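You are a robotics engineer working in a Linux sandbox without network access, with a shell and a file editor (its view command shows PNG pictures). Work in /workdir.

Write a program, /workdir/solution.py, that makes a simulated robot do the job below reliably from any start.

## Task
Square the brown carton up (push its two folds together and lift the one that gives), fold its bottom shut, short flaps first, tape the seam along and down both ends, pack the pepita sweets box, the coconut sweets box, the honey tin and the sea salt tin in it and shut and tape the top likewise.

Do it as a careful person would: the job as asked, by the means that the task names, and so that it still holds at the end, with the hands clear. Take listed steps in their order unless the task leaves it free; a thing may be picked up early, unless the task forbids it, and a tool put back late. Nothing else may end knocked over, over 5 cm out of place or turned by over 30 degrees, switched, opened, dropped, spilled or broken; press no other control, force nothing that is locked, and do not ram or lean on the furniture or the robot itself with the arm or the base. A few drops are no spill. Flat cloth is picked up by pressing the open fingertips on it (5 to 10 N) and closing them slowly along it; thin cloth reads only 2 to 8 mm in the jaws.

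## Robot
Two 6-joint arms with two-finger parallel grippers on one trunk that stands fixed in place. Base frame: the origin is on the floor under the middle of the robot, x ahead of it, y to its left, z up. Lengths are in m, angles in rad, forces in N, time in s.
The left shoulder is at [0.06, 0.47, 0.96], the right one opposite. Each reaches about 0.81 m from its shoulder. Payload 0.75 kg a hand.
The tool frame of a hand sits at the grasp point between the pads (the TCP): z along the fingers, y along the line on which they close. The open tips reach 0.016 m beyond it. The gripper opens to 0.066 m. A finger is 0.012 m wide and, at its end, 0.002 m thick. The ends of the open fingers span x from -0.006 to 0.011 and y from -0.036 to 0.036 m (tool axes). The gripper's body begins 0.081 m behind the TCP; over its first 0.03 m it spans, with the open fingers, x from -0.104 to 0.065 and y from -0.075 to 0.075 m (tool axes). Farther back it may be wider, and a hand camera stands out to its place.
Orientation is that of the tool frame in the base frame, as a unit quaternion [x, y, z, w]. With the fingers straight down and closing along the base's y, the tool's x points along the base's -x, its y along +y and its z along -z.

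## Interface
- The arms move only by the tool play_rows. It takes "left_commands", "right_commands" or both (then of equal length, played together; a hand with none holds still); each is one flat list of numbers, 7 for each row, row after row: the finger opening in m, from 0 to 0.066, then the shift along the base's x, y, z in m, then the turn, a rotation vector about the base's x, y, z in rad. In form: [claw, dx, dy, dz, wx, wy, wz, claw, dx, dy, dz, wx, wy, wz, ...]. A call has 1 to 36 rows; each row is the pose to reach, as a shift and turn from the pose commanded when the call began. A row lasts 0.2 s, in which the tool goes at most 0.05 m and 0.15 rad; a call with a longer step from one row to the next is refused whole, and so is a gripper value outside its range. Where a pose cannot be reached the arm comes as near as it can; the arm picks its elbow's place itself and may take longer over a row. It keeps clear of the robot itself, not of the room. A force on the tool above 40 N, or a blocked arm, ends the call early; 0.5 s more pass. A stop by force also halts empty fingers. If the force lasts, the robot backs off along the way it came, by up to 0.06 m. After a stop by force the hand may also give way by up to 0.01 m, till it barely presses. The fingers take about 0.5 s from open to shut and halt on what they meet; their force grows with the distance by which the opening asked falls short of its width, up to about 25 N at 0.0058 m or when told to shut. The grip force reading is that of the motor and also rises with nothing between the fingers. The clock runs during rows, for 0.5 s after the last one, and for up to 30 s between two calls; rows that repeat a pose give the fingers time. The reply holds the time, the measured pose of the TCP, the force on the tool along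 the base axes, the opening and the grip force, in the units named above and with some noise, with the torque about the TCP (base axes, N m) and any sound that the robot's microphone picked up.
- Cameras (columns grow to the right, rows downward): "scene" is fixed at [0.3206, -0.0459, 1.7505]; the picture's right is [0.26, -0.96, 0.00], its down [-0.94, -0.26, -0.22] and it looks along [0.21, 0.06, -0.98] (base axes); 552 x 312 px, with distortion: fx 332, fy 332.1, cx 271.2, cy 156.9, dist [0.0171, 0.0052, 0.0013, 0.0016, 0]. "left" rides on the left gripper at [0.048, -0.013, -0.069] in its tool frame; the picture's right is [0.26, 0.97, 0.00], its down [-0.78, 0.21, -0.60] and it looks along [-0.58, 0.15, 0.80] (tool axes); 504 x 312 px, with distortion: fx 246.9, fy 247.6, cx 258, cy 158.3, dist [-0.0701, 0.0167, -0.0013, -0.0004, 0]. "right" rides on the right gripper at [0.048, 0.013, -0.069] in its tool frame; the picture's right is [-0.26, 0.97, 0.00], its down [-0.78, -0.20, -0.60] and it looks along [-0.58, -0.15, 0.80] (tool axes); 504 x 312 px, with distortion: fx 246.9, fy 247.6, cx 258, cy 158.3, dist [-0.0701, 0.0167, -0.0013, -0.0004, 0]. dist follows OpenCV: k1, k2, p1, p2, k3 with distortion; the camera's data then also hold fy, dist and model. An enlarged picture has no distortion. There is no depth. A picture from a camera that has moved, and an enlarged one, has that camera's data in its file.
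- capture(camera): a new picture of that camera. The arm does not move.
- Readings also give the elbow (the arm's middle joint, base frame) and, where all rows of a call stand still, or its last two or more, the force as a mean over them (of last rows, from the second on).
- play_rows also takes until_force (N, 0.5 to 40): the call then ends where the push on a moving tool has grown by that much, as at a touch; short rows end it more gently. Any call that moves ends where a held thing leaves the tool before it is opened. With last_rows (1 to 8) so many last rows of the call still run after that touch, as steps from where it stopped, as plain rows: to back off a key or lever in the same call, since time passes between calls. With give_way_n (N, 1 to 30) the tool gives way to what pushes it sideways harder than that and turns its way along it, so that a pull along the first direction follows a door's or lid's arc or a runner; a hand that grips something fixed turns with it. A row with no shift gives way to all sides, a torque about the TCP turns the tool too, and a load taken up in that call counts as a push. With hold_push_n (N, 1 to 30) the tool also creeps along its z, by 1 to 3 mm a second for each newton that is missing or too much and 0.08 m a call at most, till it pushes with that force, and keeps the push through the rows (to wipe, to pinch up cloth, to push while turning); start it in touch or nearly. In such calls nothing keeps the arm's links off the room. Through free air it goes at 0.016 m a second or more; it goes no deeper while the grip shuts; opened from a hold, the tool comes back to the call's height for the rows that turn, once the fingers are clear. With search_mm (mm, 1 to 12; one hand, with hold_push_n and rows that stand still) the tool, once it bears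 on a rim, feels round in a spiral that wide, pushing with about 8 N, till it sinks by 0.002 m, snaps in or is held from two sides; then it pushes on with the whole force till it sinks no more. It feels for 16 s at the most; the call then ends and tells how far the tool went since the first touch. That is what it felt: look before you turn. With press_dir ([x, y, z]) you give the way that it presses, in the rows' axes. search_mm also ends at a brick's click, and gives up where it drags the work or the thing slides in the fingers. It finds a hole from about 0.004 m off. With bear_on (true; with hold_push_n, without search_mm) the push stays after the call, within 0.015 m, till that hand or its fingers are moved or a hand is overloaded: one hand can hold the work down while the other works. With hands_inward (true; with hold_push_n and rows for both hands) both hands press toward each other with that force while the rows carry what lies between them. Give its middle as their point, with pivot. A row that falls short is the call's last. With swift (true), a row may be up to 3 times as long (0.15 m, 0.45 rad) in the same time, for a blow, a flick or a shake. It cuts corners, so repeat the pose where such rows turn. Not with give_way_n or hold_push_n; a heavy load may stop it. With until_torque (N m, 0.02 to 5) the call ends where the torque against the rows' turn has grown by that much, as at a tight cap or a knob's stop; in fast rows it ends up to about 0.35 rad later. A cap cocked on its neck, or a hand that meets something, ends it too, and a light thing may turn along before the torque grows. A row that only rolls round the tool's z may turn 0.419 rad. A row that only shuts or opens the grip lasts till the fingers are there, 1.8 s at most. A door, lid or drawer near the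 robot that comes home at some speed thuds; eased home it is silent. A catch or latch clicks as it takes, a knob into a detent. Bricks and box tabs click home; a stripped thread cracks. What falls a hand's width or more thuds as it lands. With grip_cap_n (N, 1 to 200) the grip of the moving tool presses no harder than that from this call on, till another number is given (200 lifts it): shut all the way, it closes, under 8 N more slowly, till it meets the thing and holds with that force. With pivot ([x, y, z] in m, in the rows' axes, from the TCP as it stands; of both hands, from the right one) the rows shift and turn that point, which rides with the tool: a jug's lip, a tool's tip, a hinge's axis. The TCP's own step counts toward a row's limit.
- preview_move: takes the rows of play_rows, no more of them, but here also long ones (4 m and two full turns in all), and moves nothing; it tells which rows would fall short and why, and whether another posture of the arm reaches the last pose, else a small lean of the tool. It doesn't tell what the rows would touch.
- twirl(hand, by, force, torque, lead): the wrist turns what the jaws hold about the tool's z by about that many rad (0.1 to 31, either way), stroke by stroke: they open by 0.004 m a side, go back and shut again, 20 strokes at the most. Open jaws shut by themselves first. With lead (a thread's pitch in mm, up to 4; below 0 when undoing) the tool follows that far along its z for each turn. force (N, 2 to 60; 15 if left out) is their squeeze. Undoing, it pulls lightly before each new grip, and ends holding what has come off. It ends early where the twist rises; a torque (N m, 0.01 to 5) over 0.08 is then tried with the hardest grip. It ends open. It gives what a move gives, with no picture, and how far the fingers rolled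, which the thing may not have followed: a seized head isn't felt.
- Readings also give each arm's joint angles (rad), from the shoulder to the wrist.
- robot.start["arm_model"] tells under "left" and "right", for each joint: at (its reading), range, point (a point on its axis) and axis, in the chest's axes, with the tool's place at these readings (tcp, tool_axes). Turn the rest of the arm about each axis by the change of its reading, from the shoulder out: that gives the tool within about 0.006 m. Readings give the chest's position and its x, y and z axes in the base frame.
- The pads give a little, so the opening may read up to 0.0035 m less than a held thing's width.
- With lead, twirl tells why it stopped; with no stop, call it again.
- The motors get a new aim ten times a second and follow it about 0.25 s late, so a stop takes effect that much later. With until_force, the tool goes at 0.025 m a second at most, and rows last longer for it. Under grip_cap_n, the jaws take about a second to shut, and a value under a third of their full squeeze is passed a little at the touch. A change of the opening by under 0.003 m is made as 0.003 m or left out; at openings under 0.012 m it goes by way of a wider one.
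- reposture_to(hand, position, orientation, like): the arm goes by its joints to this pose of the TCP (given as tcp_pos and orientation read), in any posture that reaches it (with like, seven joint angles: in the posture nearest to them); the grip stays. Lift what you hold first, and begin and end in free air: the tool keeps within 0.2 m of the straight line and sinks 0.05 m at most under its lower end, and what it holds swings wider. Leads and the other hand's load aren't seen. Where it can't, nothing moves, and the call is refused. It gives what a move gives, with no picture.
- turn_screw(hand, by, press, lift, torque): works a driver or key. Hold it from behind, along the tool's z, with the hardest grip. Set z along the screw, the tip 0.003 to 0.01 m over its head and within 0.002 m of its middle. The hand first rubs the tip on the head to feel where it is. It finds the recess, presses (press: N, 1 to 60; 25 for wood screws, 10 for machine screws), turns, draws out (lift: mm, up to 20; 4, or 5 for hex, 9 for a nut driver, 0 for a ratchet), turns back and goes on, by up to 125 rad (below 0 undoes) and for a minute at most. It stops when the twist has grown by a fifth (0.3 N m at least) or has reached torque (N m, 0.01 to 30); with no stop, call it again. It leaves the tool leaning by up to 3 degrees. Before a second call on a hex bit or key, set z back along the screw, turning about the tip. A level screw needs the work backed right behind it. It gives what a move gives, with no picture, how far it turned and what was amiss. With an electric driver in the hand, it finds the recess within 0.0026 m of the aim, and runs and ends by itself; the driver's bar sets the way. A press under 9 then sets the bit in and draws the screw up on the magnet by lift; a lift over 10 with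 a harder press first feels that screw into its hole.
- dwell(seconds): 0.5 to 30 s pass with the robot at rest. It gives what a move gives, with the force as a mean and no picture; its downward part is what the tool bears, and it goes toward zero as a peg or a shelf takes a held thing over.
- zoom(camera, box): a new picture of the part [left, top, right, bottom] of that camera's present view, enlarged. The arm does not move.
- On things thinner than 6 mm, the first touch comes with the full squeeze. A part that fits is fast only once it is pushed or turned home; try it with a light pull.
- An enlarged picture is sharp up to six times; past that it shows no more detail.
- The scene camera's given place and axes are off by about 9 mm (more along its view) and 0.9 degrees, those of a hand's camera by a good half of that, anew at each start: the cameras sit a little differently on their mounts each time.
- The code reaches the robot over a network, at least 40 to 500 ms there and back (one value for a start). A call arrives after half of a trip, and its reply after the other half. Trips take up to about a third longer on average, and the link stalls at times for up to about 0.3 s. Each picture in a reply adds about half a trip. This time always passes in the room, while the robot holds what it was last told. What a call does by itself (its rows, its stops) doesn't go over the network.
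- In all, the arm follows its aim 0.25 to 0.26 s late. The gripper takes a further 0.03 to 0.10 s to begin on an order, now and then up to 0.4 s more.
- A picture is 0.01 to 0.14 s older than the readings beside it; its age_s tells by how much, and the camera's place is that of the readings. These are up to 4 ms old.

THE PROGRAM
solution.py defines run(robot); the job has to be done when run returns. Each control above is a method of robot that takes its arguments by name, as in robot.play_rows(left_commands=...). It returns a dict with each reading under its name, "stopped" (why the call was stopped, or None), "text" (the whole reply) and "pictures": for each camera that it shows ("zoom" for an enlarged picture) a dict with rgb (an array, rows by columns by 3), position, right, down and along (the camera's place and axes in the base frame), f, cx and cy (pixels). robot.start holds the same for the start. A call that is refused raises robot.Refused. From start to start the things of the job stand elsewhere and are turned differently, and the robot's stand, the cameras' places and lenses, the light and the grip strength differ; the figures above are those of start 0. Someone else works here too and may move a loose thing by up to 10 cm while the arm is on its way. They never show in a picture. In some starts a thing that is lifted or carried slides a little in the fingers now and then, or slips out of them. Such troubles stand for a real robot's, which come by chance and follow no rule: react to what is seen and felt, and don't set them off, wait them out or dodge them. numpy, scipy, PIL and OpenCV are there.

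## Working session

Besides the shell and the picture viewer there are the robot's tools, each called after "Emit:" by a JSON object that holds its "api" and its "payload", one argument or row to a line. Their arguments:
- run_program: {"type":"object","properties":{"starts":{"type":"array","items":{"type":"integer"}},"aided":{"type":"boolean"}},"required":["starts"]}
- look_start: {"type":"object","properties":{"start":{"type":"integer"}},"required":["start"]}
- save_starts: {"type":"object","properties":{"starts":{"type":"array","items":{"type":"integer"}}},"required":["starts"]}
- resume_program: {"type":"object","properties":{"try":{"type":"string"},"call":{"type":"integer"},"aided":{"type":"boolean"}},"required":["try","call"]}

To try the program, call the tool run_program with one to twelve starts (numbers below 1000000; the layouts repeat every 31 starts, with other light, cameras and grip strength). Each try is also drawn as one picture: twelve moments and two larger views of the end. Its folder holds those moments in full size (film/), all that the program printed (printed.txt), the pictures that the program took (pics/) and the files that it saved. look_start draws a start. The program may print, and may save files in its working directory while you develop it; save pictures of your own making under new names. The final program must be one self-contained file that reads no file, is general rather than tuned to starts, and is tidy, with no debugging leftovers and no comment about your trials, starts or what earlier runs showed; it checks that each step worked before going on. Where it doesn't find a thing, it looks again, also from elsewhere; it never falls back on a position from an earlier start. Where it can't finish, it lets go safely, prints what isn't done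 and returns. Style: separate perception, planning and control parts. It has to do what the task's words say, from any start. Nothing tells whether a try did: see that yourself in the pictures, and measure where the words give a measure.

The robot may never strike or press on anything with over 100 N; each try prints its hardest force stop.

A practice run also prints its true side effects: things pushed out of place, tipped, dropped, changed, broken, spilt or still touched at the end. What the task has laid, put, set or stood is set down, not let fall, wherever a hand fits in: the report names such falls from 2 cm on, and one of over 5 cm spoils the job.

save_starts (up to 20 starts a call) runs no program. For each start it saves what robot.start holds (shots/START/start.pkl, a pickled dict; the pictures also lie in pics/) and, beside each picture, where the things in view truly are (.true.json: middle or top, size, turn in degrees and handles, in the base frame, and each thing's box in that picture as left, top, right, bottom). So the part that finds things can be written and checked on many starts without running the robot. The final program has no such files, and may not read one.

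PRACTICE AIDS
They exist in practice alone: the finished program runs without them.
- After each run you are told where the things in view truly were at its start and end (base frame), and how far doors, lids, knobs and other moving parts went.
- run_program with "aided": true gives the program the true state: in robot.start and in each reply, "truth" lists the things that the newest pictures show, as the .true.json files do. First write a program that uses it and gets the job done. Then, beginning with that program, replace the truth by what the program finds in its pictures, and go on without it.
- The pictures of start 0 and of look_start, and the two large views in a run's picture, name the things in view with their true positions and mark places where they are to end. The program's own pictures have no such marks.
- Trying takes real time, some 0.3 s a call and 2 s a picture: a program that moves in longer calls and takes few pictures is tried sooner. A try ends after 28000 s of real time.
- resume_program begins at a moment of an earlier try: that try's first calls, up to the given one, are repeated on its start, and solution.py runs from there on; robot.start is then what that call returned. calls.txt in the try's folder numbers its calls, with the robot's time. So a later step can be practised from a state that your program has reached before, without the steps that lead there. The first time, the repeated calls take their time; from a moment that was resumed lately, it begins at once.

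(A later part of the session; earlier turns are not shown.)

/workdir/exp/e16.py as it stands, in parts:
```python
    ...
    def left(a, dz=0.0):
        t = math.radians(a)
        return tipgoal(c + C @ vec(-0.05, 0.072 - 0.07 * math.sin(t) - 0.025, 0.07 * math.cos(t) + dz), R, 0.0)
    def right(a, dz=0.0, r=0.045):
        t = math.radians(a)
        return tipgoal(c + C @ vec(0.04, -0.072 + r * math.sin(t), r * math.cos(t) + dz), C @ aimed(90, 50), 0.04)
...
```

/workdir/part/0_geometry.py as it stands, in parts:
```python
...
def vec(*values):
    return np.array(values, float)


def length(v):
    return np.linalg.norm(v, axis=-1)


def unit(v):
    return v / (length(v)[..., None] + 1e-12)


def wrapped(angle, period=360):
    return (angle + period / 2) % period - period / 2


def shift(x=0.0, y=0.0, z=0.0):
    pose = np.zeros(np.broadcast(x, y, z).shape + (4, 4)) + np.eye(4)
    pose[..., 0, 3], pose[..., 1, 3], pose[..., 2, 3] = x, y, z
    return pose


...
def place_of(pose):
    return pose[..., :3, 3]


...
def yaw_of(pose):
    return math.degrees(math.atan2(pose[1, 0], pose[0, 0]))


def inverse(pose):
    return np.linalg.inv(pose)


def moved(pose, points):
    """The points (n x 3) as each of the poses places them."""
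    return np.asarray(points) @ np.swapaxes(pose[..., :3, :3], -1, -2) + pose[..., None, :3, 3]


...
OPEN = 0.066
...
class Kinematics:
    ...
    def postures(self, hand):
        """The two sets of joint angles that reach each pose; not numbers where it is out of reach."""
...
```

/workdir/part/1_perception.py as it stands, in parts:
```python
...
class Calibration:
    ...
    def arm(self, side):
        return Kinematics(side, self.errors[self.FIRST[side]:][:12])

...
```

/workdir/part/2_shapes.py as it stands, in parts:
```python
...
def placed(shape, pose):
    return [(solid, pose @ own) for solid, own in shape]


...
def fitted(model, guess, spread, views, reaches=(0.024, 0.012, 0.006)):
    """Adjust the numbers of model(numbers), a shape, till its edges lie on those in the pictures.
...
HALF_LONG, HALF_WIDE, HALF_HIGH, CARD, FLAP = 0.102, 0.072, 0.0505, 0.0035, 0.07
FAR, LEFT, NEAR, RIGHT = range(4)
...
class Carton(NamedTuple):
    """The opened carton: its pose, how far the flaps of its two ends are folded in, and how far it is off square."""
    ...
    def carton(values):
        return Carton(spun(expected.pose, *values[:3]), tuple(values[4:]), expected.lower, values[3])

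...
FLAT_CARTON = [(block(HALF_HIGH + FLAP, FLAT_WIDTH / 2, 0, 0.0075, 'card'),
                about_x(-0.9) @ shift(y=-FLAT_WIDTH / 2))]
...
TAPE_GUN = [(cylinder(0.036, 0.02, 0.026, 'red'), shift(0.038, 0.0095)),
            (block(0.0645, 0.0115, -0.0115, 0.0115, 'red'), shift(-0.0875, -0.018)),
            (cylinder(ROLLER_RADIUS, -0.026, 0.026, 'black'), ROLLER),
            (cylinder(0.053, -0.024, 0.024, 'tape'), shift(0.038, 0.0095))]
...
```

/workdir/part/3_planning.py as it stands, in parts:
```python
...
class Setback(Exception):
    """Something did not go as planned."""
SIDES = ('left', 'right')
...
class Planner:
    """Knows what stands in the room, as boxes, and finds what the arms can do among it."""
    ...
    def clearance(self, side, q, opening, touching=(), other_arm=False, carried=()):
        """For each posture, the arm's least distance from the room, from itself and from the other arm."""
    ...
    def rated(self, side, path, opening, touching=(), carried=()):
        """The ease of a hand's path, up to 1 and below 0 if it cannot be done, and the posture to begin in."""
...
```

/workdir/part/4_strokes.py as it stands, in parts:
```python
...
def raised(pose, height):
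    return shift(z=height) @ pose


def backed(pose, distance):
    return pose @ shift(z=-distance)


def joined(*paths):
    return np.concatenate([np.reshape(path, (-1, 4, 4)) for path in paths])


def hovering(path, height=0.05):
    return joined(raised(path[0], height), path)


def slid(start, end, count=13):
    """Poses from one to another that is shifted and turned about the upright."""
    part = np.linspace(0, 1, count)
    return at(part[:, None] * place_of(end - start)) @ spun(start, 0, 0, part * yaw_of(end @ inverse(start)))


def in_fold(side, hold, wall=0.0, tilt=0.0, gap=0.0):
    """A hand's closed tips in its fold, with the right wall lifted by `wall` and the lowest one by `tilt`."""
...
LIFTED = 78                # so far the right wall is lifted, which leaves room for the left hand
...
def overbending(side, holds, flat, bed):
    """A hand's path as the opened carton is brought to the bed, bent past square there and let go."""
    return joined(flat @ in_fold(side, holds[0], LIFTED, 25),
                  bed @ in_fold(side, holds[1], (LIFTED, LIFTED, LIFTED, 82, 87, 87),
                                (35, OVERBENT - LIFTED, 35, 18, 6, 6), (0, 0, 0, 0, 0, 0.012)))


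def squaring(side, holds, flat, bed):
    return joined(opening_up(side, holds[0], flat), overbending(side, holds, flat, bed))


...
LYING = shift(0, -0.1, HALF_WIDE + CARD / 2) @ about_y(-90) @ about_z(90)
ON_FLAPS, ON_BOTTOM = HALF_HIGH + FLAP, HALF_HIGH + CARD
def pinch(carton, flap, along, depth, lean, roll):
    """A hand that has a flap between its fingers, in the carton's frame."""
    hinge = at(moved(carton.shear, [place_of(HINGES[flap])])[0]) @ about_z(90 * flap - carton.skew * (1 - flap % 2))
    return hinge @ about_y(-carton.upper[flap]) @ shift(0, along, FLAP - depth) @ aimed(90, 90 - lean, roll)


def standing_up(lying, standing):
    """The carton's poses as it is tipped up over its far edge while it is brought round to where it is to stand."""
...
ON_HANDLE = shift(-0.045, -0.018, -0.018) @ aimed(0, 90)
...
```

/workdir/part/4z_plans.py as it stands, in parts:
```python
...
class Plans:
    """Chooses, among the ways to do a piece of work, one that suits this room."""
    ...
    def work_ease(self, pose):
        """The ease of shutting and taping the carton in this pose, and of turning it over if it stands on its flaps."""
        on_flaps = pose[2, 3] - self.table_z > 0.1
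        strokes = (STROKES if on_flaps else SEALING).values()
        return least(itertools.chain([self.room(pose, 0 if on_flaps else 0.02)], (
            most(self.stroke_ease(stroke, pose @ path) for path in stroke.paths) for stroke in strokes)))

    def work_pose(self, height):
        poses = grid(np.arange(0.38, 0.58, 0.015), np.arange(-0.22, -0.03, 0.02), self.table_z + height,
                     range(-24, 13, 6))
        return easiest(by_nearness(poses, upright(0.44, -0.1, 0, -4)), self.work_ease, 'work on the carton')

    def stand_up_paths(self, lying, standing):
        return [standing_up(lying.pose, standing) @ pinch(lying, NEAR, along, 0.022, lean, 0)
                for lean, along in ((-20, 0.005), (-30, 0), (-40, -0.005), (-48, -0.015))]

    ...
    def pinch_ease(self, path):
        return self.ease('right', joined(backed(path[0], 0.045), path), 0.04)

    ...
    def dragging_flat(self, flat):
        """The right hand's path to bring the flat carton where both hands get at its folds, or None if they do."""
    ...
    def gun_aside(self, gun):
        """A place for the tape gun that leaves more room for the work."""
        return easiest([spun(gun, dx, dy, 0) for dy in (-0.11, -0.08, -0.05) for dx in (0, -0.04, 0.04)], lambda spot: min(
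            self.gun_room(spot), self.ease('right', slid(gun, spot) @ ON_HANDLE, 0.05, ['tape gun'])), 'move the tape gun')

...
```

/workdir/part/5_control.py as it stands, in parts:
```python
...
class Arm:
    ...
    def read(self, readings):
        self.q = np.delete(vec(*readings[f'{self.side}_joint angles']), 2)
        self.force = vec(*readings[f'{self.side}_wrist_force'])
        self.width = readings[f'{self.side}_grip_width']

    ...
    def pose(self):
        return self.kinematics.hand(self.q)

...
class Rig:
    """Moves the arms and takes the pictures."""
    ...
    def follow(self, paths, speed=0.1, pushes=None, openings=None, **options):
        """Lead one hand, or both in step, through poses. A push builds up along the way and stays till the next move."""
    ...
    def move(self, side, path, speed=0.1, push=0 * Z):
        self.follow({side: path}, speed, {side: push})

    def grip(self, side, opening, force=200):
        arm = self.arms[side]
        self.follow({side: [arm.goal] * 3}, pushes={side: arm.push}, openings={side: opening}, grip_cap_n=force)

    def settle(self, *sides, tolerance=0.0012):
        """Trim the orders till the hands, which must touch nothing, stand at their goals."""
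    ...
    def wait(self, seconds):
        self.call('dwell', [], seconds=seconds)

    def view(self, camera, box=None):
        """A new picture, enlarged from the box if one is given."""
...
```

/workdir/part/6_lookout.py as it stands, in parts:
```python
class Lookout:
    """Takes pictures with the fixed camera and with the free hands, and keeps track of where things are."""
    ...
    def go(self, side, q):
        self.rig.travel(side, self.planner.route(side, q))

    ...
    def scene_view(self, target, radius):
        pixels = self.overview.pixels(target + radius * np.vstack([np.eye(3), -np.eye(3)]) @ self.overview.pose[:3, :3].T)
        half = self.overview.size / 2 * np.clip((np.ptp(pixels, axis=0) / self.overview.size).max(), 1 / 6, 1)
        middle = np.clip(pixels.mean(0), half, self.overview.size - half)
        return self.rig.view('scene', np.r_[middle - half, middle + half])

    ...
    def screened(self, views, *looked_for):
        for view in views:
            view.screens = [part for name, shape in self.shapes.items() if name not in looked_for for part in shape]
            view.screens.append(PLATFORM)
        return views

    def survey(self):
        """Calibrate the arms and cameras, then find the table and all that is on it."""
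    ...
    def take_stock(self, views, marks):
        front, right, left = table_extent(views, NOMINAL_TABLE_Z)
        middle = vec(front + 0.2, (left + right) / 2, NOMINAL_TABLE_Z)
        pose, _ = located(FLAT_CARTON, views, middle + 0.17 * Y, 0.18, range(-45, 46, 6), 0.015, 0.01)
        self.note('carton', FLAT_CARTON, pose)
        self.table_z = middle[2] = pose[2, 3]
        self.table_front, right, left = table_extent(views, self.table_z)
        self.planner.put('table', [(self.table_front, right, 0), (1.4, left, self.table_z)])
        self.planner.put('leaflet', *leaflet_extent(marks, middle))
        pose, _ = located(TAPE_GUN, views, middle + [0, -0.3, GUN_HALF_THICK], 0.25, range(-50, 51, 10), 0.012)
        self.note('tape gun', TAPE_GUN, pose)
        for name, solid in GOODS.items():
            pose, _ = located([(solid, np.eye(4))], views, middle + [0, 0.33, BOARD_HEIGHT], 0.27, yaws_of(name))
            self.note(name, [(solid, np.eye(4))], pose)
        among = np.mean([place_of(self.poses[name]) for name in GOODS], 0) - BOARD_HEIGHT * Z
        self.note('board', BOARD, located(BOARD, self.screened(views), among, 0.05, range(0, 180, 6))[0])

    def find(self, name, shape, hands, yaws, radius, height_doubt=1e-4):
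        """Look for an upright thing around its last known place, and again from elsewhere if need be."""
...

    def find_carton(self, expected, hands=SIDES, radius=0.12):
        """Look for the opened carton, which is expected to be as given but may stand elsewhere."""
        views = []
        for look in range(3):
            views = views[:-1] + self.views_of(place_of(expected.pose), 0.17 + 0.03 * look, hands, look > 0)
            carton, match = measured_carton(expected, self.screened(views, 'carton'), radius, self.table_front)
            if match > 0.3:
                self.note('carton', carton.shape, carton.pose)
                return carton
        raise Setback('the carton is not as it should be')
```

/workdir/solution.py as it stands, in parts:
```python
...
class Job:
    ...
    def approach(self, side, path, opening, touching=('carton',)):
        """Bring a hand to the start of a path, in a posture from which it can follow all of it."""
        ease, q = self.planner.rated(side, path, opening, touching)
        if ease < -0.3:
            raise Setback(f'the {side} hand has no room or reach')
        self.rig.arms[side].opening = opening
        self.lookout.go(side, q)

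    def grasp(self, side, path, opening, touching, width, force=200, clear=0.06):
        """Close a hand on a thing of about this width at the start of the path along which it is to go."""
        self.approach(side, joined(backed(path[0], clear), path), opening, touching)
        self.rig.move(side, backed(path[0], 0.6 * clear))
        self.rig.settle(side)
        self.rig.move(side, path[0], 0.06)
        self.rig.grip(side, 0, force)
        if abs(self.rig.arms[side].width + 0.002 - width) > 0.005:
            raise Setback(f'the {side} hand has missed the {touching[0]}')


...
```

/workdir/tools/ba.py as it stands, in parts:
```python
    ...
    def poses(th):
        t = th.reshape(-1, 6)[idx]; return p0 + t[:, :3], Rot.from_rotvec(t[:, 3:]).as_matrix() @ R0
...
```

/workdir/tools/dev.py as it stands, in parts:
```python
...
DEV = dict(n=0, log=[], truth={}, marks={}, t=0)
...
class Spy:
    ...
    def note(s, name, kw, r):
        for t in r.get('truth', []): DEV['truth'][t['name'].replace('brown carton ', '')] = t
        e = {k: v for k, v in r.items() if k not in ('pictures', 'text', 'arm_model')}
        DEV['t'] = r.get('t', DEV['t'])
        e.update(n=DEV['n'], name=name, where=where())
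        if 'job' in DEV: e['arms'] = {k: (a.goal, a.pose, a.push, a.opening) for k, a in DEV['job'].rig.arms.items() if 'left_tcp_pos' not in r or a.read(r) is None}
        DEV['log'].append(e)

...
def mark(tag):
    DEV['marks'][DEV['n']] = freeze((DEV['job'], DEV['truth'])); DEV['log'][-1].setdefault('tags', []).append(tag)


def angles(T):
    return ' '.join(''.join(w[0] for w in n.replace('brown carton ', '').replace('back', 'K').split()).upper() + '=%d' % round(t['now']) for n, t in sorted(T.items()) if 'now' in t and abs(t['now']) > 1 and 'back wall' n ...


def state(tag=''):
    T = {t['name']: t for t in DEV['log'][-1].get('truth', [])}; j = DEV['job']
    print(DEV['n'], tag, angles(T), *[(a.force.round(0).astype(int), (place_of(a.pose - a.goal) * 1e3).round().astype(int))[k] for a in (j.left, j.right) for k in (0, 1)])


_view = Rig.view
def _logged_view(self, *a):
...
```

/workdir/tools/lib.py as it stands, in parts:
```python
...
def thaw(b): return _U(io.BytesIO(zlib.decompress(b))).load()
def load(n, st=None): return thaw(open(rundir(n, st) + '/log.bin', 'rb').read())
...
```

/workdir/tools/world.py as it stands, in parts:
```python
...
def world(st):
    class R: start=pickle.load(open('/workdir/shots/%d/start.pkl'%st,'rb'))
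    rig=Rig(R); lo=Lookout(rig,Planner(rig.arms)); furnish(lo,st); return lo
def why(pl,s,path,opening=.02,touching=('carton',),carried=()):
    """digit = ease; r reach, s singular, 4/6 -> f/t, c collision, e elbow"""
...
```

```bash
cd /workdir && cat > part/7_job.py <<'EOF'
# ======================================================================================================
# The job
# ======================================================================================================

class Job:
    def __init__(self, robot):
        self.rig = Rig(robot)
        self.planner = Planner(self.rig.arms)
        self.lookout = Lookout(self.rig, self.planner)
        self.left, self.right = self.rig.arms.values()
        self.plans = self.carton = self.gun_home = None

    def approach(self, side, path, opening, touching=('carton',)):
        """Bring a hand to the start of a path, in a posture from which it can follow all of it."""
        ease, q = self.planner.rated(side, path, opening, touching)
        if ease < -0.3:
            raise Setback(f'the {side} hand has no room or reach')
        self.rig.arms[side].opening = opening
        self.lookout.go(side, q)

    def grasp(self, side, name, path, opening, width, force=200, clear=0.06):
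        """Close a hand on a thing of about this width at the start of the path along which it is to go."""
        self.approach(side, joined(backed(path[0], clear), path), opening, [name])
        self.rig.move(side, backed(path[0], 0.8 * clear))
        self.rig.settle(side)
        self.lookout.confirm(name, [side])
        self.rig.move(side, path[0], 0.06)
        self.rig.grip(side, 0, force)
        if abs(self.rig.arms[side].width + 0.002 - width) > 0.005:
            raise Setback(f'the {side} hand has missed the {name}')

    def let_go(self, side, opening, clear=0.06):
        self.rig.grip(side, opening)
        self.rig.move(side, backed(self.rig.arms[side].goal, clear))

    def squeeze(self, paths, force, speed=0.05):
        """Lead both hands along their paths while they push toward each other. Gives their distance."""
        toward = unit(place_of(joined(paths['right'])[-1] - joined(paths['left'])[-1]))
        self.rig.follow(paths, speed, {'left': force * toward, 'right': -force * toward})
        return length(place_of(self.left.pose - self.right.pose))

    def look_around(self):
        self.lookout.survey()
        self.plans = Plans(self.planner, self.lookout.table_z, self.lookout.table_front)
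        self.gun_home = self.lookout.poses['tape gun']

    def find_gun(self):
        return self.lookout.find('tape gun', TAPE_GUN, ['right'], range(-50, 51, 10), 0.17)

    def slide_gun(self, gun, spot):
        path = slid(gun, spot) @ ON_HANDLE
        self.grasp('right', 'tape gun', path, 0.05, 0.024)
        self.rig.move('right', path)
        self.let_go('right', 0.05)
        self.lookout.note('tape gun', TAPE_GUN, spot)

    def make_room(self):
        gun = self.find_gun()
        self.slide_gun(gun, self.plans.gun_aside(gun))

    def feel_table(self, poses):
        """How much higher than expected each hand, with its closed tips, finds the table under its pose."""
        level = self.lookout.table_z + 0.0012
        down = {side: raised(pose, level - 0.002 - pose[2, 3]) for side, pose in poses.items()}
        self.rig.follow(down, 0.05)
        self.rig.follow(down, pushes=dict.fromkeys(poses, -5 * Z))
        return {side: self.rig.arms[side].pose[2, 3] - level for side in poses}

    def square_up(self, attempt=0):
        flat = self.lookout.find('carton', FLAT_CARTON, SIDES, range(-45, 46, 6), 0.2)
        drag = self.plans.dragging_flat(flat)
        if drag is not None:
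            self.approach('right', hovering(drag), OPEN)
            self.rig.move('right', drag[0], 0.06)
            self.rig.move('right', drag[0], push=-6 * Z)
            self.rig.move('right', drag, 0.06, -6 * Z)
            self.rig.move('right', raised(drag[-1], 0.05))
            self.lookout.note('carton', FLAT_CARTON, drag[-1] @ inverse(drag[0]) @ flat)
            flat = self.lookout.find('carton', FLAT_CARTON, SIDES, range(-45, 46, 6), 0.2)
        bed, holds = self.plans.squaring(flat, self.plans.work_pose(ON_FLAPS))
        for side in SIDES:
            self.approach(side, squaring(side, holds[side], flat, bed), 0)
        self.lookout.confirm('carton', [])
        mark('folds')
        lifts = self.feel_table({side: flat @ in_fold(side, holds[side][0], gap=0.014) for side in SIDES})
        lifts['right'] += (0, -0.0015, 0.0015)[attempt % 3]
        print('lifts', lifts)

        def folds(wall, gap=0.0):
            return {side: raised(flat @ in_fold(side, holds[side][0], wall, gap=gap), lifts[side]) for side in SIDES}

        for gap in (0.009, 0.004):
            self.rig.follow(folds(2, gap), 0.03)
            self.rig.settle(*SIDES, tolerance=0.0007)
        state('near')
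        self.rig.follow(folds(2, -0.001), 0.02)
        state('in')
        span = self.squeeze(folds([2, 2, 2, 3]), 12)
        state('span %.4f' % span)
        self.squeeze(folds(15), 12, 0.025)
        state('15')
        gain = span - self.squeeze(folds(30), 8)
        state('30 %.4f' % gain)
        if not 0.004 < gain < 0.022:
            raise Setback('the fold has not given')
        self.squeeze(folds([40, 50]), 4)
        self.squeeze(folds([60, 70, LIFTED]), 4)
        state('78')
        paths = {side: overbending(side, holds[side], flat, bed) for side in SIDES}
        for i, force in enumerate((4, 4, 4, 2, 1, 0, 0)):
            self.squeeze({side: raised(paths[side][i], lifts[side]) for side in SIDES}, force, 0.07)
            state('over%d' % i)
            if i == 2:
                self.rig.wait(3)
        self.rig.follow({side: backed(arm.goal, 0.04) for side, arm in self.rig.arms.items()})
        self.lookout.note('carton', Carton(bed @ LYING).shape, bed @ LYING)
        self.carton = self.lookout.find_carton(Carton(bed @ LYING))

    def stand_up(self):
        standing = self.plans.work_pose(ON_FLAPS)
        path = self.plans.stand_up(self.carton, standing)
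        self.grasp('right', 'carton', path, 0.04, CARD, clear=0.045)
        self.rig.move('right', path, 0.08)
        state('up')
        self.let_go('right', 0.03, 0.045)
        self.lookout.note('carton', Carton(standing).shape, standing)
        self.carton = self.lookout.find_carton(Carton(standing))

    def run(self):
        for step in (self.look_around, self.make_room, self.square_up, self.stand_up):
            step()
            mark(step.__name__)
            compare(step.__name__)


def run(robot):
    Job(robot).run()


EOF
python3 - <<'EOF'
import re
s=open('/workdir/part/6_lookout.py').read()
s=s.replace('''    def find_carton(self''','''    def confirm(self, name, hands):
        """Make sure, from where the hands are, that a thing has not been moved since it was found."""
        corners = np.vstack([moved(pose, solid.corners) for solid, pose in self.shapes[name]])
        views = [self.rig.view(side) for side in hands]
        views.append(self.scene_view(corners.mean(0), 0.03 + np.ptp(corners, axis=0).max() / 2))
        offset, _, support = fitted(lambda values: placed(self.shapes[name], shift(*values)), (0, 0), (0.015, 0.015),
                                    self.screened(views, name))
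        print('confirm', name, offset * 1e3, support.sum(0))
        if length(offset) > 0.007 or support[:, 0].sum() < 0.25 * (support[:, 1].sum() - 10):
            raise Setback(f'the {name} has been moved')

    def find_carton(self''')
open('/workdir/part/6_lookout.py','w').write(s)
s=open('/workdir/tools/dev.py').read()
s=s.replace('''_view = Rig.view''','''def compare(tag=''):
    j = DEV['job']; T = DEV['truth']; c = j.carton; t = T.get('brown carton')
    out = '%d t%d %s' % (DEV['n'], DEV['t'], tag)
    if c is not None and t: out += ' carton %s yaw %.1f sk %.0f fl %s | true %s %.1f %s' % (place_of(c.pose), yaw_of(c.pose), c.skew, np.round(c.upper).astype(int), vec(*t['centre']), t['yaw'], angles(T))
    else: out += ' ' + ' '.join('%s %s' % (n[:3], np.r_[1e3 * (place_of(p @ shift(y=-.1 * (n == 'carton'))) - T[m]['centre'])[:2], wrapped(yaw_of(p) - T[m]['yaw'], 90) * ('tin' not in n)].round().astype(int)) for n, p in j.lookout.poses.items() for m in [{'carton': 'brown carton', 'tape gun': 'red tape gun'}.get(n, n)] if m in T) + ' table %.3f %.3f' % (j.lookout.table_z, j.lookout.table_front)
    print(out)


_view = Rig.view''')
open('/workdir/tools/dev.py','w').write(s)
open('/workdir/tools/mock.py','a').write("Lookout.confirm = lambda *a: None\ndef state(tag=''): pass\ndef compare(tag=''): print(tag, end=' ')\n")
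EOF
tools/mk && time tools/dry 3 2 9 18
```

```text
-- 3 look_around make_room lifts {'left': np.float64(-0.0020000000000000018), 'right': np.float64(-0.0019999999999998908)}
square_up stand_up calls 144 t 254
-- 2 look_around make_room lifts {'left': np.float64(-0.0019999999999998908), 'right': np.float64(-0.002000000000000113)}
square_up stand_up calls 157 t 285
-- 9 look_around make_room lifts {'left': np.float64(-0.002000000000000113), 'right': np.float64(-0.002000000000000113)}
square_up stand_up calls 156 t 280
-- 18 look_around make_room lifts {'left': np.float64(-0.0020000000000000018), 'right': np.float64(-0.002000000000000224)}
square_up stand_up calls 144 t 261
real	0m27.965s
user	0m26.810s
sys	0m0.708s
```

Emit:
{"api": "run_program", "payload": {
  "starts": [3,2,9,18],
  "aided": true
}}

```text
start 3: the program ran to its end; ended at 236 s after 161 calls; force stops 0; side effects: none; picture: runs/049_start3/film.png
truly, at the start (base frame, m): brown carton middle [0.478, -0.071, 0.732], turned -83.0 degrees; pepita sweets box middle [0.519, 0.236, 0.753], turned 77.0 degrees; brown carton inside top [0.434, -0.077, 0.803], turned -83.0 degrees; coconut sweets box middle [0.63, 0.325, 0.758], turned 85.0 degrees; honey tin middle [0.614, 0.221, 0.759], turned 81.0 degrees; sea salt tin middle [0.535, 0.339, 0.759], turned 81.0 degrees; brown carton front bottom flap middle [0.392, -0.082, 0.732], turned to 0.0 degrees (shut 90.0, open 0.0); brown carton back bottom flap middle [0.409, -0.221, 0.741], turned to 0.0 degrees (shut 90.0, open 0.0); brown carton left bottom flap middle [0.392, -0.052, 0.738], turned to 0.0 degrees (shut 90.0, open 0.0); brown carton back wall middle [0.495, -0.21, 0.741], turned to 178.0 degrees (shut 90.0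, open 0.0); brown carton left wall middle [0.474, -0.041, 0.738], turned to 2.0 degrees (shut 90.0, open 0.0); brown carton left top flap middle [0.556, -0.031, 0.738], turned to 0.0 degrees (shut 90.0, open 0.0); brown carton front top flap middle [0.564, -0.061, 0.732], turned to 0.0 degrees (shut 90.0, open 0.0); brown carton back top flap middle [0.581, -0.2, 0.741], turned to 0.0 degrees (shut 90.0, open 0.0); parts board middle [0.574, 0.278, 0.734], turned 81.0 degrees; red tape gun middle [0.572, -0.459, 0.759], turned 6.0 degrees
truly, at the end (base frame, m): brown carton middle [0.463, -0.025, 0.851], turned 176.0 degrees; pepita sweets box middle [0.519, 0.236, 0.753], turned 77.0 degrees; brown carton inside top [0.459, -0.096, 0.896], turned 176.0 degrees; coconut sweets box middle [0.63, 0.325, 0.758], turned 85.0 degrees; honey tin middle [0.614, 0.221, 0.759], turned 81.0 degrees; sea salt tin middle [0.535, 0.339, 0.759], turned 81.0 degrees; brown carton back bottom flap middle [0.434, -0.165, 0.938], turned to 0.0 degrees (shut 90.0, open 0.0); brown carton right bottom flap middle [0.348, -0.088, 0.934], turned to 1.5 degrees (shut 90.0, open 0.0); brown carton front bottom flap middle [0.463, -0.025, 0.938], turned to 0.0 degrees (shut 90.0, open 0.0); brown carton back wall middle [0.434, -0.165, 0.851], turned to 98.5 degrees (shut 90.0, open 0.0); brown carton right wall middle [0.347, -0.088, 0.851], turned to 81.5 degrees (shut 90.0, open 0.0); brown carton left bottom flap middle [0.55, -0.102, 0.934], turned to 0.0 degrees (shut 90.0, open 0.0); brown carton left wall middle [0.55, -0.102, 0.851], turned to 81.5 degrees (shut 90.0, open 0.0); brown carton back top flap middle [0.434, -0.166, 0.765], turned to -1.3 degrees (shut 90.0, open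 0.0); brown carton right top flap middle [0.347, -0.088, 0.769], turned to -0.0 degrees (shut 90.0, open 0.0); brown carton front top flap middle [0.463, -0.026, 0.765], turned to 1.7 degrees (shut 90.0, open 0.0)
truly, parts that move: brown carton front bottom flap turns from 90 (shut) to 0 (open) degrees: 0 at the start, 0 to 0 on the way, 0 at the end; brown carton back bottom flap turns from 90 (shut) to 0 (open) degrees: 0 at the start, 0 to 0 on the way, 0 at the end; brown carton left bottom flap turns from 90 (shut) to 0 (open) degrees: 0 at the start, 0 to 0 on the way, 0 at the end; brown carton back wall turns from 90 (shut) to 0 (open) degrees: 178 at the start, 45 to 178 on the way, 98.5 at the end; brown carton left wall turns from 90 (shut) to 0 (open) degrees: 2 at the start, 2 to 135 on the way, 81.5 at the end; brown carton left top flap turns from 90 (shut) to 0 (open) degrees: 0 at the start, 0 to 0 on the way, 0 at the end; brown carton front top flap turns from 90 (shut) to 0 (open) degrees: 0 at the start, 0 to 2 on the way, 1.7 at the end; brown carton back top flap turns from 90 (shut) to 0 (open) degrees: 0 at the start, -1.4 to 0 on the way, -1.3 at the end
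83 t126 look_around car [-7 -4  0] tap [-10  -4   0] pep [-5 -4  0] coc [-6 -5 -1] hon [-6 -5  0] sea [-5 -4  0] table 0.727 0.315
confirm tape gun [0.213 0.125] [141.696 292.   ]
99 t153 make_room car [-7 -4  0] tap [-10  -6  -2] pep [-5 -4  0] coc [-6 -5 -1] hon [-6 -5  0] sea [-5 -4  0] table 0.727 0.315
confirm carton [ 0.173 -0.498] [ 63.804 116.   ]
lifts {'left': np.float64(0.0011156390866526866), 'right': np.float64(-0.0003019298272101123)}
119 near LW=2 [ 2 -1  0] [-1  1 -2] [0 0 0] [1 1 0]
120 in LW=2 [-2  2  2] [ 1  3 -1] [ 1 -1 -1] [ 0  1 -1]
121 span 0.3377 LW=2 [ 0 12 -2] [1 1 0] [  3 -12   0] [-1  3 -1]
122 15 LW=14 [-2 12 -1] [0 0 0] [  3 -12   0] [-1  1 -3]
123 30 0.0099 LW=30 [ 0  6 -2] [0 0 1] [ 4 -7  1] [-1  0  0]
125 78 LW=79 [ 0  2 -2] [-1  2 -1] [ 2 -2  2] [0 1 2]
126 over0 LW=106 [ 2  0 -2] [-2  0 -2] [-1 -3  0] [-1  5  3]
127 over1 LW=117 [ 1  2 -2] [-3 -1 -3] [-1 -3  0] [-4  7  1]
128 over2 LW=135 [ 0  6 -2] [ 1  5 -8] [-1 -8  0] [ 1 -4  0]
130 over3 LW=117 [0 1 1] [0 0 2] [ 3  1 -1] [-4  5  0]
131 over4 LW=103 [0 0 1] [1 0 4] [ 2  1 -1] [-1  2  1]
132 over5 LW=93 [-1  2  0] [1 3 1] [-1  0  1] [ 0 -2  1]
133 over6 LW=83 [ 2 -2 -2] [-1  0 -2] [ 3  1 -1] [ 0 -1  0]
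141 t204 square_up carton [ 0.471 -0.083  0.801] yaw 97.6 sk 7 fl [ 0 -2  2  0] | true [ 0.477 -0.07   0.732] -82.0 LW=83
confirm carton [0.28 0.25] [290.098 709.   ]
152 up KTF=-1 FTF=2 LW=82 RBF=2 [1 0 0] [-4  2 -2] [1 0 2] [ 1 -1  6]
161 t235 stand_up carton [ 0.442 -0.099  0.848] yaw -4.3 sk 8 fl [-1 -1  2  1] | true [ 0.463 -0.025  0.851] 176.0 KTF=-1 FTF=2 LW=82 RBF=2
calls 161 t 235.5

start 2: the program ran to its end; ended at 185 s after 125 calls; force stops 0; side effects: pc carton right is still touched; pc carton back is still touched; pc carton left is still touched; picture: runs/049_start2/film.png
truly, at the start (base frame, m): brown carton middle [0.492, -0.148, 0.732], turned -74.0 degrees; pepita sweets box middle [0.483, 0.167, 0.753], turned 88.0 degrees; brown carton inside top [0.449, -0.16, 0.803], turned -74.0 degrees; coconut sweets box middle [0.575, 0.276, 0.758], turned 96.0 degrees; honey tin middle [0.579, 0.171, 0.759], turned 92.0 degrees; sea salt tin middle [0.479, 0.272, 0.759], turned 92.0 degrees; brown carton left bottom flap middle [0.404, -0.142, 0.738], turned to 0.0 degrees (shut 90.0, open 0.0); parts board middle [0.529, 0.219, 0.734], turned 92.0 degrees; brown carton front bottom flap middle [0.409, -0.172, 0.732], turned to 0.0 degrees (shut 90.0, open 0.0); brown carton left wall middle [0.483, -0.119, 0.738], turned to 2.0 degrees (shut 90.0, open 0.0); brown carton back bottom flap middle [0.449, -0.306, 0.741], turned to 0.0 degrees (shut 90.0, open 0.0); brown carton left top flap middle [0.563, -0.096, 0.738], turned to 0.0 degrees (shut 90.0, open 0.0); brown carton back wall middle [0.531, -0.282, 0.741], turned to 178.0 degrees (shut 90.0, open 0.0); brown carton front top flap middle [0.575, -0.124, 0.732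], turned to 0.0 degrees (shut 90.0, open 0.0); brown carton back top flap middle [0.614, -0.258, 0.741], turned to 0.0 degrees (shut 90.0, open 0.0)
truly, at the end (base frame, m): brown carton middle [0.491, -0.146, 0.751], turned -74.0 degrees; pepita sweets box middle [0.483, 0.167, 0.753], turned 88.0 degrees; brown carton inside top [0.444, -0.145, 0.821], turned -74.0 degrees; coconut sweets box middle [0.575, 0.276, 0.758], turned 96.0 degrees; honey tin middle [0.579, 0.171, 0.759], turned 92.0 degrees; sea salt tin middle [0.479, 0.272, 0.759], turned 92.0 degrees; brown carton left wall middle [0.482, -0.116, 0.751], turned to 2.1 degrees (shut 90.0, open 0.0); brown carton right wall middle [0.537, -0.306, 0.787], turned to 2.1 degrees (shut 90.0, open 0.0); brown carton left bottom flap middle [0.403, -0.139, 0.751], turned to 0.0 degrees (shut 90.0, open 0.0); brown carton right bottom flap middle [0.458, -0.328, 0.787], turned to -0.0 degrees (shut 90.0, open 0.0); brown carton back wall middle [0.528, -0.276, 0.787], turned to 178.0 degrees (shut 90.0, open 0.0); brown carton front bottom flap middle [0.408, -0.17, 0.751], turned to 0.0 degrees (shut 90.0, open 0.0); brown carton left top flap middle [0.561, -0.093, 0.751], turned to 0.0 degrees (shut 90.0, open 0.0); brown carton back bottom flap middle [0.445, -0.3, 0.787], turned to 0.0 degrees (shut 90.0, open 0.0); brown carton back top flap middle [0.611, -0.252, 0.787], turned to 0.0 degrees (shut 90.0, open 0.0); brown carton front top flap middle [0.574, -0.122, 0.751], turned to 0.0 degrees (shut 90.0, open 0.0)
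truly, parts that move: brown carton left bottom flap turns from 90 (shut) to 0 (open) degrees: 0 at the start, 0 to 0 on the way, 0 at the end; brown carton front bottom flap turns from 90 (shut) to 0 (open) degrees: 0 at the start, 0 to 0 on the way, 0 at the end; brown carton left wall turns from 90 (shut) to 0 (open) degrees: 2 at the start, 2 to 2.1 on the way, 2.1 at the end; brown carton back bottom flap turns from 90 (shut) to 0 (open) degrees: 0 at the start, 0 to 0 on the way, 0 at the end; brown carton left top flap turns from 90 (shut) to 0 (open) degrees: 0 at the start, 0 to 0 on the way, 0 at the end; brown carton back wall turns from 90 (shut) to 0 (open) degrees: 178 at the start, 178 to 178 on the way, 178 at the end; brown carton front top flap turns from 90 (shut) to 0 (open) degrees: 0 at the start, 0 to 0 on the way, 0 at the end; brown carton back top flap turns from 90 (shut) to 0 (open) degrees: 0 at the start, 0 to 0 on the way, 0 at the end
83 t125 look_around car [2 8 2] tap [7 9 1] pep [-3  8  1] coc [-5  9  1] hon [-3  9  0] sea [-4  8  0] table 0.729 0.370
confirm tape gun [ 0.393 -0.089] [137.523 339.   ]
99 t151 make_room car [2 8 2] tap [9 7 0] pep [-3  8  1] coc [-5  9  1] hon [-3  9  0] sea [-4  8  0] table 0.729 0.370
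confirm carton [ 0.323 -0.765] [ 50.636 104.   ]
lifts {'left': np.float64(0.0006970333064341139), 'right': np.float64(0.0012396787193171832)}
121 near LW=2 [ 3 -2 -2] [ 0  1 -2] [-2  0  0] [-1  2  2]
122 in LW=2 [-2  2  1] [-2  1  1] [ 4  0 -1] [ 2 -2 -1]
123 span 0.3400 LW=2 [-3 11  2] [-1 -1  2] [  6 -13   0] [ 1 -1 -3]
124 15 LW=2 [-3 13  0] [-1 -1  3] [  6 -13   0] [ 3 -3  0]
125 30 0.0006 LW=2 [-3  8  2] [-1 -1  3] [  6 -11   0] [  3 -11   0]
125 SETBACK the fold has not given square_up:1628
                                          ~~~~~~~^^
  File "solution.py", line 1654, in run
    step()
    ~~~~^^
  File "solution.py", line 1628, in square_up
    raise Setback('the fold has not given')
<run_path>.Setback: the fold has not given

calls 125 t 185.0

start 9: the program ran to its end; ended at 270 s after 171 calls; force stops 0; side effects: none; picture: runs/049_start9/film.png
truly, at the start (base frame, m): pepita sweets box middle [0.494, 0.118, 0.753], turned 83.0 degrees; brown carton inside top [0.504, -0.182, 0.803], turned -85.0 degrees; coconut sweets box middle [0.596, 0.217, 0.758], turned 91.0 degrees; honey tin middle [0.59, 0.112, 0.759], turned 87.0 degrees; sea salt tin middle [0.5, 0.223, 0.759], turned 87.0 degrees; brown carton left bottom flap middle [0.464, -0.155, 0.738], turned to 0.0 degrees (shut 90.0, open 0.0); brown carton front bottom flap middle [0.462, -0.185, 0.732], turned to 0.0 degrees (shut 90.0, open 0.0); brown carton left wall middle [0.546, -0.148, 0.738], turned to 2.0 degrees (shut 90.0, open 0.0); brown carton back bottom flap middle [0.474, -0.325, 0.741], turned to 0.0 degrees (shut 90.0, open 0.0); brown carton back wall middle [0.56, -0.318, 0.741], turned to 178.0 degrees (shut 90.0, open 0.0); brown carton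 left top flap middle [0.628, -0.142, 0.738], turned to 0.0 degrees (shut 90.0, open 0.0); brown carton front top flap middle [0.634, -0.171, 0.732], turned to 0.0 degrees (shut 90.0, open 0.0)
truly, at the end (base frame, m): brown carton middle [0.546, -0.04, 0.851], turned 176.0 degrees; pepita sweets box middle [0.494, 0.118, 0.753], turned 83.0 degrees; brown carton inside top [0.541, -0.112, 0.896], turned 176.0 degrees; coconut sweets box middle [0.596, 0.217, 0.758], turned 91.0 degrees; honey tin middle [0.59, 0.112, 0.759], turned 87.0 degrees; sea salt tin middle [0.5, 0.223, 0.759], turned 87.0 degrees; brown carton back bottom flap middle [0.514, -0.18, 0.938], turned to 0.0 degrees (shut 90.0, open 0.0); brown carton front bottom flap middle [0.546, -0.04, 0.938], turned to 0.0 degrees (shut 90.0, open 0.0); brown carton right bottom flap middle [0.428, -0.103, 0.934], turned to 0.3 degrees (shut 90.0, open 0.0); parts board middle [0.545, 0.165, 0.734], turned 87.0 degrees; brown carton back wall middle [0.514, -0.18, 0.851], turned to 99.6 degrees (shut 90.0, open 0.0); brown carton right wall middle [0.428, -0.104, 0.851], turned to 80.4 degrees (shut 90.0, open 0.0); brown carton left bottom flap middle [0.631, -0.117, 0.934], turned to 0.0 degrees (shut 90.0, open 0.0); brown carton front top flap middle [0.546, -0.041, 0.765], turned to 1.1 degrees (shut 90.0, open 0.0); brown carton left wall middle [0.631, -0.117, 0.851], turned to 80.4 degrees (shut 90.0, open 0.0); brown carton back top flap middle [0.514, -0.18, 0.765], turned to 0.0 degrees (shut 90.0, open 0.0)
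truly, parts that move: brown carton left bottom flap turns from 90 (shut) to 0 (open) degrees: 0 at the start, 0 to 0 on the way, 0 at the end; brown carton front bottom flap turns from 90 (shut) to 0 (open) degrees: 0 at the start, 0 to 0 on the way, 0 at the end; brown carton left wall turns from 90 (shut) to 0 (open) degrees: 2 at the start, 2 to 135 on the way, 80.4 at the end; brown carton back bottom flap turns from 90 (shut) to 0 (open) degrees: 0 at the start, 0 to 0 on the way, 0 at the end; brown carton back wall turns from 90 (shut) to 0 (open) degrees: 178 at the start, 45 to 178 on the way, 99.6 at the end; brown carton left top flap turns from 90 (shut) to 0 (open) degrees: 0 at the start, 0 to 0 on the way, 0 at the end; brown carton front top flap turns from 90 (shut) to 0 (open) degrees: 0 at the start, 0 to 1.1 on the way, 1.1 at the end; brown carton back top flap turns from 90 (shut) to 0 (open) degrees: 0 at the start, 0 to 0 on the way, 0 at the end
83 t132 look_around car [4 3 0] tap [6 4 0] pep [1 4 0] coc [0 5 0] hon [1 5 0] sea [1 4 0] table 0.730 0.425
confirm tape gun [ 0.043 -0.305] [183.674 367.   ]
99 t161 make_room car [4 3 0] tap [6 1 0] pep [1 4 0] coc [0 5 0] hon [1 5 0] sea [1 4 0] table 0.730 0.425
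confirm carton [-0.41   0.365] [ 49.492 127.   ]
lifts {'left': np.float64(0.0015057869292683934), 'right': np.float64(0.00030011464272916566)}
131 near LW=2 [ 0 -1 -1] [-1 -1 -1] [-1  1  0] [1 1 2]
132 in LW=2 [-2  5  2] [0 0 1] [ 3 -4 -2] [ 3 -3  1]
133 span 0.3418 LW=3 [-1 11 -1] [ 0 -1  0] [  3 -13  -2] [ 2 -3  1]
134 15 LW=15 [ 0 10 -1] [ 0 -1  1] [  4 -13   0] [ 2 -2  2]
135 30 0.0117 LW=31 [ 0  7 -2] [-1 -2  1] [ 3 -9  1] [ 2 -2  2]
137 78 LW=82 [ 0  2 -2] [-2  0 -2] [ 2 -2  2] [0 6 2]
138 over0 LW=106 [ 0  2 -3] [ -4   3 -11] [ 2 -2  0] [-3  7  1]
139 over1 LW=118 [ 0  1 -2] [-3  0 -6] [ 0 -1 -1] [-3  7  0]
140 over2 LW=135 [-1  5  0] [ 3  5 -7] [-2 -8 -2] [ 5 -8  0]
142 over3 LW=117 [-1  2  0] [ 0 -1  4] [ 3 -1  0] [-1  4  0]
143 over4 LW=103 [0 0 0] [-1  0  2] [ 2  0 -1] [-1  0  0]
144 over5 LW=94 [-2  2  0] [3 0 3] [ 0 -1  1] [ 1 -3  0]
145 over6 LW=88 [ 3 -3 -2] [ 0  0 -4] [ 0 -1  0] [-2 -2  1]
153 t237 square_up carton [ 0.521 -0.185  0.804] yaw 95.1 sk 2 fl [ 1 -1  0  0] | true [ 0.518 -0.187  0.732] -85.0 LW=88
confirm carton [-0.443  0.206] [ 379.817 1057.   ]
162 up FTF=1 LW=80 [-1  0  0] [-2  2  1] [2 1 0] [-1  1  0]
171 t269 stand_up carton [ 0.533 -0.107  0.851] yaw -3.4 sk 9 fl [0 0 0 1] | true [ 0.546 -0.04   0.851] 176.0 FTF=1 LW=80
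calls 171 t 269.2

start 18: the program ran to its end; ended at 218 s after 139 calls; force stops 0; side effects: none; picture: runs/049_start18/film.png
truly, at the start (base frame, m): brown carton middle [0.355, -0.24, 0.732], turned -83.0 degrees; pepita sweets box middle [0.383, 0.02, 0.753], turned 141.0 degrees; brown carton inside top [0.311, -0.246, 0.803], turned -83.0 degrees; coconut sweets box middle [0.352, 0.158, 0.758], turned 149.0 degrees; honey tin middle [0.438, 0.098, 0.759], turned 145.0 degrees; sea salt tin middle [0.297, 0.08, 0.759], turned 145.0 degrees; parts board middle [0.369, 0.087, 0.734], turned 145.0 degrees; brown carton left wall middle [0.351, -0.21, 0.738], turned to 2.0 degrees (shut 90.0, open 0.0); brown carton left bottom flap middle [0.269, -0.221, 0.738], turned to 0.0 degrees (shut 90.0, open 0.0); brown carton left top flap middle [0.433, -0.2, 0.738], turned to 0.0 degrees (shut 90.0, open 0.0); brown carton front bottom flap middle [0.269, -0.251, 0.732], turned to 0.0 degrees (shut 90.0, open 0.0); brown carton front top flap middle [0.44, -0.229, 0.732], turned to 0.0 degrees (shut 90.0, open 0.0); brown carton back wall middle [0.373, -0.379, 0.741], turned to 178.0 degrees (shut 90.0, open 0.0); brown carton back bottom flap middle [0.287, -0.39, 0.741], turned to 0.0 degrees (shut 90.0, open 0.0); brown carton back top flap middle [0.458, -0.368, 0.741], turned to 0.0 degrees (shut 90.0, open 0.0); carton leaflet middle [0.708, -0.204, 0.863], turned -82.0 degrees
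truly, at the end (base frame, m): brown carton middle [0.414, -0.185, 0.732], turned -76.0 degrees; pepita sweets box middle [0.383, 0.02, 0.753], turned 141.0 degrees; coconut sweets box middle [0.352, 0.158, 0.758], turned 149.0 degrees; honey tin middle [0.438, 0.098, 0.759], turned 145.0 degrees; sea salt tin middle [0.297, 0.08, 0.759], turned 145.0 degrees; brown carton right wall middle [0.439, -0.287, 0.804], turned to 87.5 degrees (shut 90.0, open 0.0); brown carton right bottom flap middle [0.359, -0.307, 0.803], turned to -0.0 degrees (shut 90.0, open 0.0); brown carton right top flap middle [0.519, -0.267, 0.803], turned to -0.0 degrees (shut 90.0, open 0.0); brown carton back wall middle [0.416, -0.191, 0.875], turned to 92.5 degrees (shut 90.0, open 0.0); brown carton back bottom flap middle [0.332, -0.212, 0.876], turned to -0.7 degrees (shut 90.0, open 0.0); brown carton back top flap middle [0.5, -0.17, 0.875], turned to 0.0 degrees (shut 90.0, open 0.0); brown carton left top flap middle [0.471, -0.069, 0.804], turned to 0.0 degrees (shut 90.0, open 0.0); brown carton left wall middle [0.391, -0.089, 0.804], turned to 87.5 degrees (shut 90.0, open 0.0); brown carton left bottom flap middle [0.311, -0.11, 0.804], turned to 1.2 degrees (shut 90.0, open 0.0); brown carton front bottom flap middle [0.331, -0.206, 0.732], turned to 0.4 degrees (shut 90.0, open 0.0); brown carton front top flap middle [0.498, -0.165, 0.732], turned to 0.3 degrees (shut 90.0, open 0.0)
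truly, parts that move: brown carton left wall turns from 90 (shut) to 0 (open) degrees: 2 at the start, 2 to 135 on the way, 87.5 at the end; brown carton left bottom flap turns from 90 (shut) to 0 (open) degrees: 0 at the start, 0 to 12.8 on the way, 1.2 at the end; brown carton left top flap turns from 90 (shut) to 0 (open) degrees: 0 at the start, 0 to 0 on the way, 0 at the end; brown carton front bottom flap turns from 90 (shut) to 0 (open) degrees: 0 at the start, 0 to 0.4 on the way, 0.4 at the end; brown carton front top flap turns from 90 (shut) to 0 (open) degrees: 0 at the start, 0 to 0.3 on the way, 0.3 at the end; brown carton back wall turns from 90 (shut) to 0 (open) degrees: 178 at the start, 45 to 178 on the way, 92.5 at the end; brown carton back bottom flap turns from 90 (shut) to 0 (open) degrees: 0 at the start, -0.7 to 0 on the way, -0.7 at the end; brown carton back top flap turns from 90 (shut) to 0 (open) degrees: 0 at the start, 0 to 0 on the way, 0 at the end
83 t131 look_around car [9 0 1] tap [9 0 0] pep [6 0 0] coc [4 0 1] hon [5 1 0] sea [ 5 -1  0] table 0.730 0.185
confirm tape gun [0.252 0.096] [125.446 281.   ]
97 t158 make_room car [9 0 1] tap [10 -2 -1] pep [6 0 0] coc [4 0 1] hon [5 1 0] sea [ 5 -1  0] table 0.730 0.185
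confirm carton [ 0.377 -0.433] [ 75.446 134.   ]
lifts {'left': np.float64(0.0015800832335062243), 'right': np.float64(0.0009817268163530013)}
117 near LW=2 [ 0 -1  0] [-1 -2  0] [-2  0  1] [0 0 2]
118 in LW=2 [-2  6  2] [1 2 0] [ 2 -4 -1] [ 1 -3  1]
119 span 0.3427 LW=3 [-1 13 -1] [-2 -1  0] [  4 -14  -1] [ 3 -3  2]
120 15 LW=15 [-2 11 -2] [-1  0  0] [  4 -13   0] [ 2 -2  1]
121 30 0.0116 LW=30 [-1  7 -3] [0 0 0] [ 2 -9  2] [ 1 -2  0]
123 78 LW=79 [-1  4  0] [-1  3 -3] [ 1 -3  0] [0 1 1]
124 over0 LW=105 [ 1  2 -2] [-4  2 -8] [ 2 -2  0] [-1  3  0]
125 over1 LBF=3 LW=118 [0 0 0] [-6 -4 -1] [-1 -3  0] [-2  3  0]
126 over2 LBF=1 LW=135 [-2  8  0] [-2  3 -7] [ 0 -9 -1] [  6 -11  -2]
128 over3 LBF=2 LW=119 [-1  1  0] [-3 -3  3] [-1  0  0] [-4  4 -1]
129 over4 LBF=4 LW=104 [-1  2  2] [-1 -1  4] [-1 -2  0] [ 1 -2 -1]
130 over5 LBF=13 LW=92 [-4  8  2] [-1  1  0] [ 2 -6  4] [ 4 -8 -1]
131 over6 LBF=1 LW=88 [ 1 -3 -1] [ 0  0 -2] [-2  0  1] [-1  2  1]
139 t217 square_up carton [ 0.423 -0.188  0.804] yaw 104.3 sk 2 fl [ 1 -3  0  0] | true [ 0.414 -0.185  0.732] -76.0 LBF=1 LW=88 LTA=42 STA=77 TTA=117
139 SETBACK no room or reach to stand the carton up stand_up:1644>stand_up>easiest
  File "solution.py", line 1644, in stand_up
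    path = self.plans.stand_up(self.carton, standing)
  File "solution.py", line 1128, in stand_up
    return easiest(self.stand_up_paths(lying, standing), self.pinch_ease, 'stand the carton up')
  File "solution.py", line 841, in easiest
    raise Setback(f'no room or reach to {what}')
<run_path>.Setback: no room or reach to stand the carton up

calls 139 t 217.3
```

```bash
cd /workdir
cat >> tools/lib.py <<'EOF'
def job_at(n, st, call=None):
    marks = load(n, st)[1]; return thaw(marks[call or max(marks)])[0]
EOF
cat > /tmp/a.py <<'EOF'
exec(open('/workdir/tools/world.py').read())
j=job_at(49,18); P=j.plans
print({t['name'] for e in load(49,18)[0] for t in e.get('truth',[]) if 'carton' not in t['name']})
st=P.work_pose(ON_FLAPS); print(place_of(st),yaw_of(st),P.work_ease(st))
for c in (j.carton, Carton(j.carton.pose)):
  print([(round(P.pinch_ease(p),2),why(j.planner,'right',joined(backed(p[0],.045),p),.04)) for p in P.stand_up_paths(c,st)])
for lean in (0,-10,-20,-30,-40,-48,-55):
  p=standing_up(j.carton.pose,st)@pinch(j.carton,NEAR,0,.022,lean,0)
  q=j.right.kinematics.postures(joined(backed(p[0],.045),p))[0]
  print(lean,q[[0,1,5,10,19]].round(2).tolist(), j.planner.clearance('right',q,.04,['carton']).min().round(3))
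EOF
python3 /tmp/a.py
```

```text
{'third towel arm', 'glass cloth', 'pepita sweets box', 'blue roller', 'coconut sweets box', 'honey tin', 'second towel arm', 'lowest towel arm', 'pot cloth', 'red tape gun', 'parts board', 'white roller', 'sea salt tin'}
[ 0.47   -0.16    0.8505] -12.0 0.8169150140873974
[(-9.0, 't'), (-9.0, 't'), (np.float64(-0.32), 't'), (np.float64(-0.11), 's')]
[(-9.0, 't'), (-9.0, 'f'), (np.float64(-0.04), 't'), (np.float64(0.25), '2')]
0 [[1.13, 1.12, 2.72, -2.12, 2.02, -2.53], [0.87, 1.02, 2.65, -2.43, 2.02, -2.77], [0.9, -0.0, 2.72, -2.14, 0.87, 2.79], [0.85, -0.06, 2.07, -0.59, 1.0, 1.47], [0.81, 0.35, 1.43, 0.01, 1.4, 2.64]] -0.056
-10 [[1.09, 0.89, 2.84, -2.28, 1.82, -2.67], [0.85, 0.83, 2.73, -2.52, 1.78, -2.86], [0.83, -0.11, 2.64, -1.89, 0.6, 2.45], [0.76, -0.03, 1.98, -0.35, 1.06, 1.23], [0.76, 0.25, 1.6, 0.11, 1.19, 2.57]] -0.037
-20 [[1.0, 0.58, 2.91, -2.43, 1.52, -2.87], [0.8, 0.62, 2.78, -2.61, 1.47, -2.97], [0.75, -0.16, 2.55, -1.36, 0.44, 1.87], [0.66, 0.02, 1.88, -0.15, 1.16, 1.04], [0.72, 0.16, 1.75, 0.25, 0.99, 2.44]] -0.024
-30 [[0.88, 0.25, 2.91, -2.51, 1.09, -3.09], [0.74, 0.4, 2.78, -2.65, 1.11, -3.08], [0.67, -0.15, 2.43, -0.69, 0.46, 1.15], [0.58, 0.08, 1.79, 0.01, 1.28, 0.89], [0.66, 0.1, 1.9, 0.46, 0.81, 2.24]] 0.005
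-40 [[0.77, 0.0, 2.85, -2.45, 0.66, 2.95], [0.68, 0.22, 2.74, -2.64, 0.74, 3.08], [0.61, -0.11, 2.31, -0.28, 0.61, 0.72], [0.51, 0.16, 1.69, 0.14, 1.42, 0.78], [0.61, 0.06, 2.03, 0.78, 0.67, 1.91]] 0.031
-48 [[0.69, -0.1, 2.76, -2.19, 0.37, 2.61], [0.63, 0.14, 2.68, -2.55, 0.46, 2.93], [0.56, -0.05, 2.2, -0.11, 0.76, 0.53], [0.46, 0.24, 1.61, 0.23, 1.54, 0.72], [0.56, 0.05, 2.12, 1.13, 0.63, 1.56]] 0.047
-55 [[0.63, -0.12, 2.66, -1.43, 0.22, 1.8], [0.59, 0.1, 2.6, -2.26, 0.25, 2.61], [0.53, 0.01, 2.11, -0.02, 0.9, 0.43], [0.42, 0.3, 1.54, 0.3, 1.64, 0.69], [0.53, 0.06, 2.2, 1.44, 0.66, 1.23]] 0.062
```

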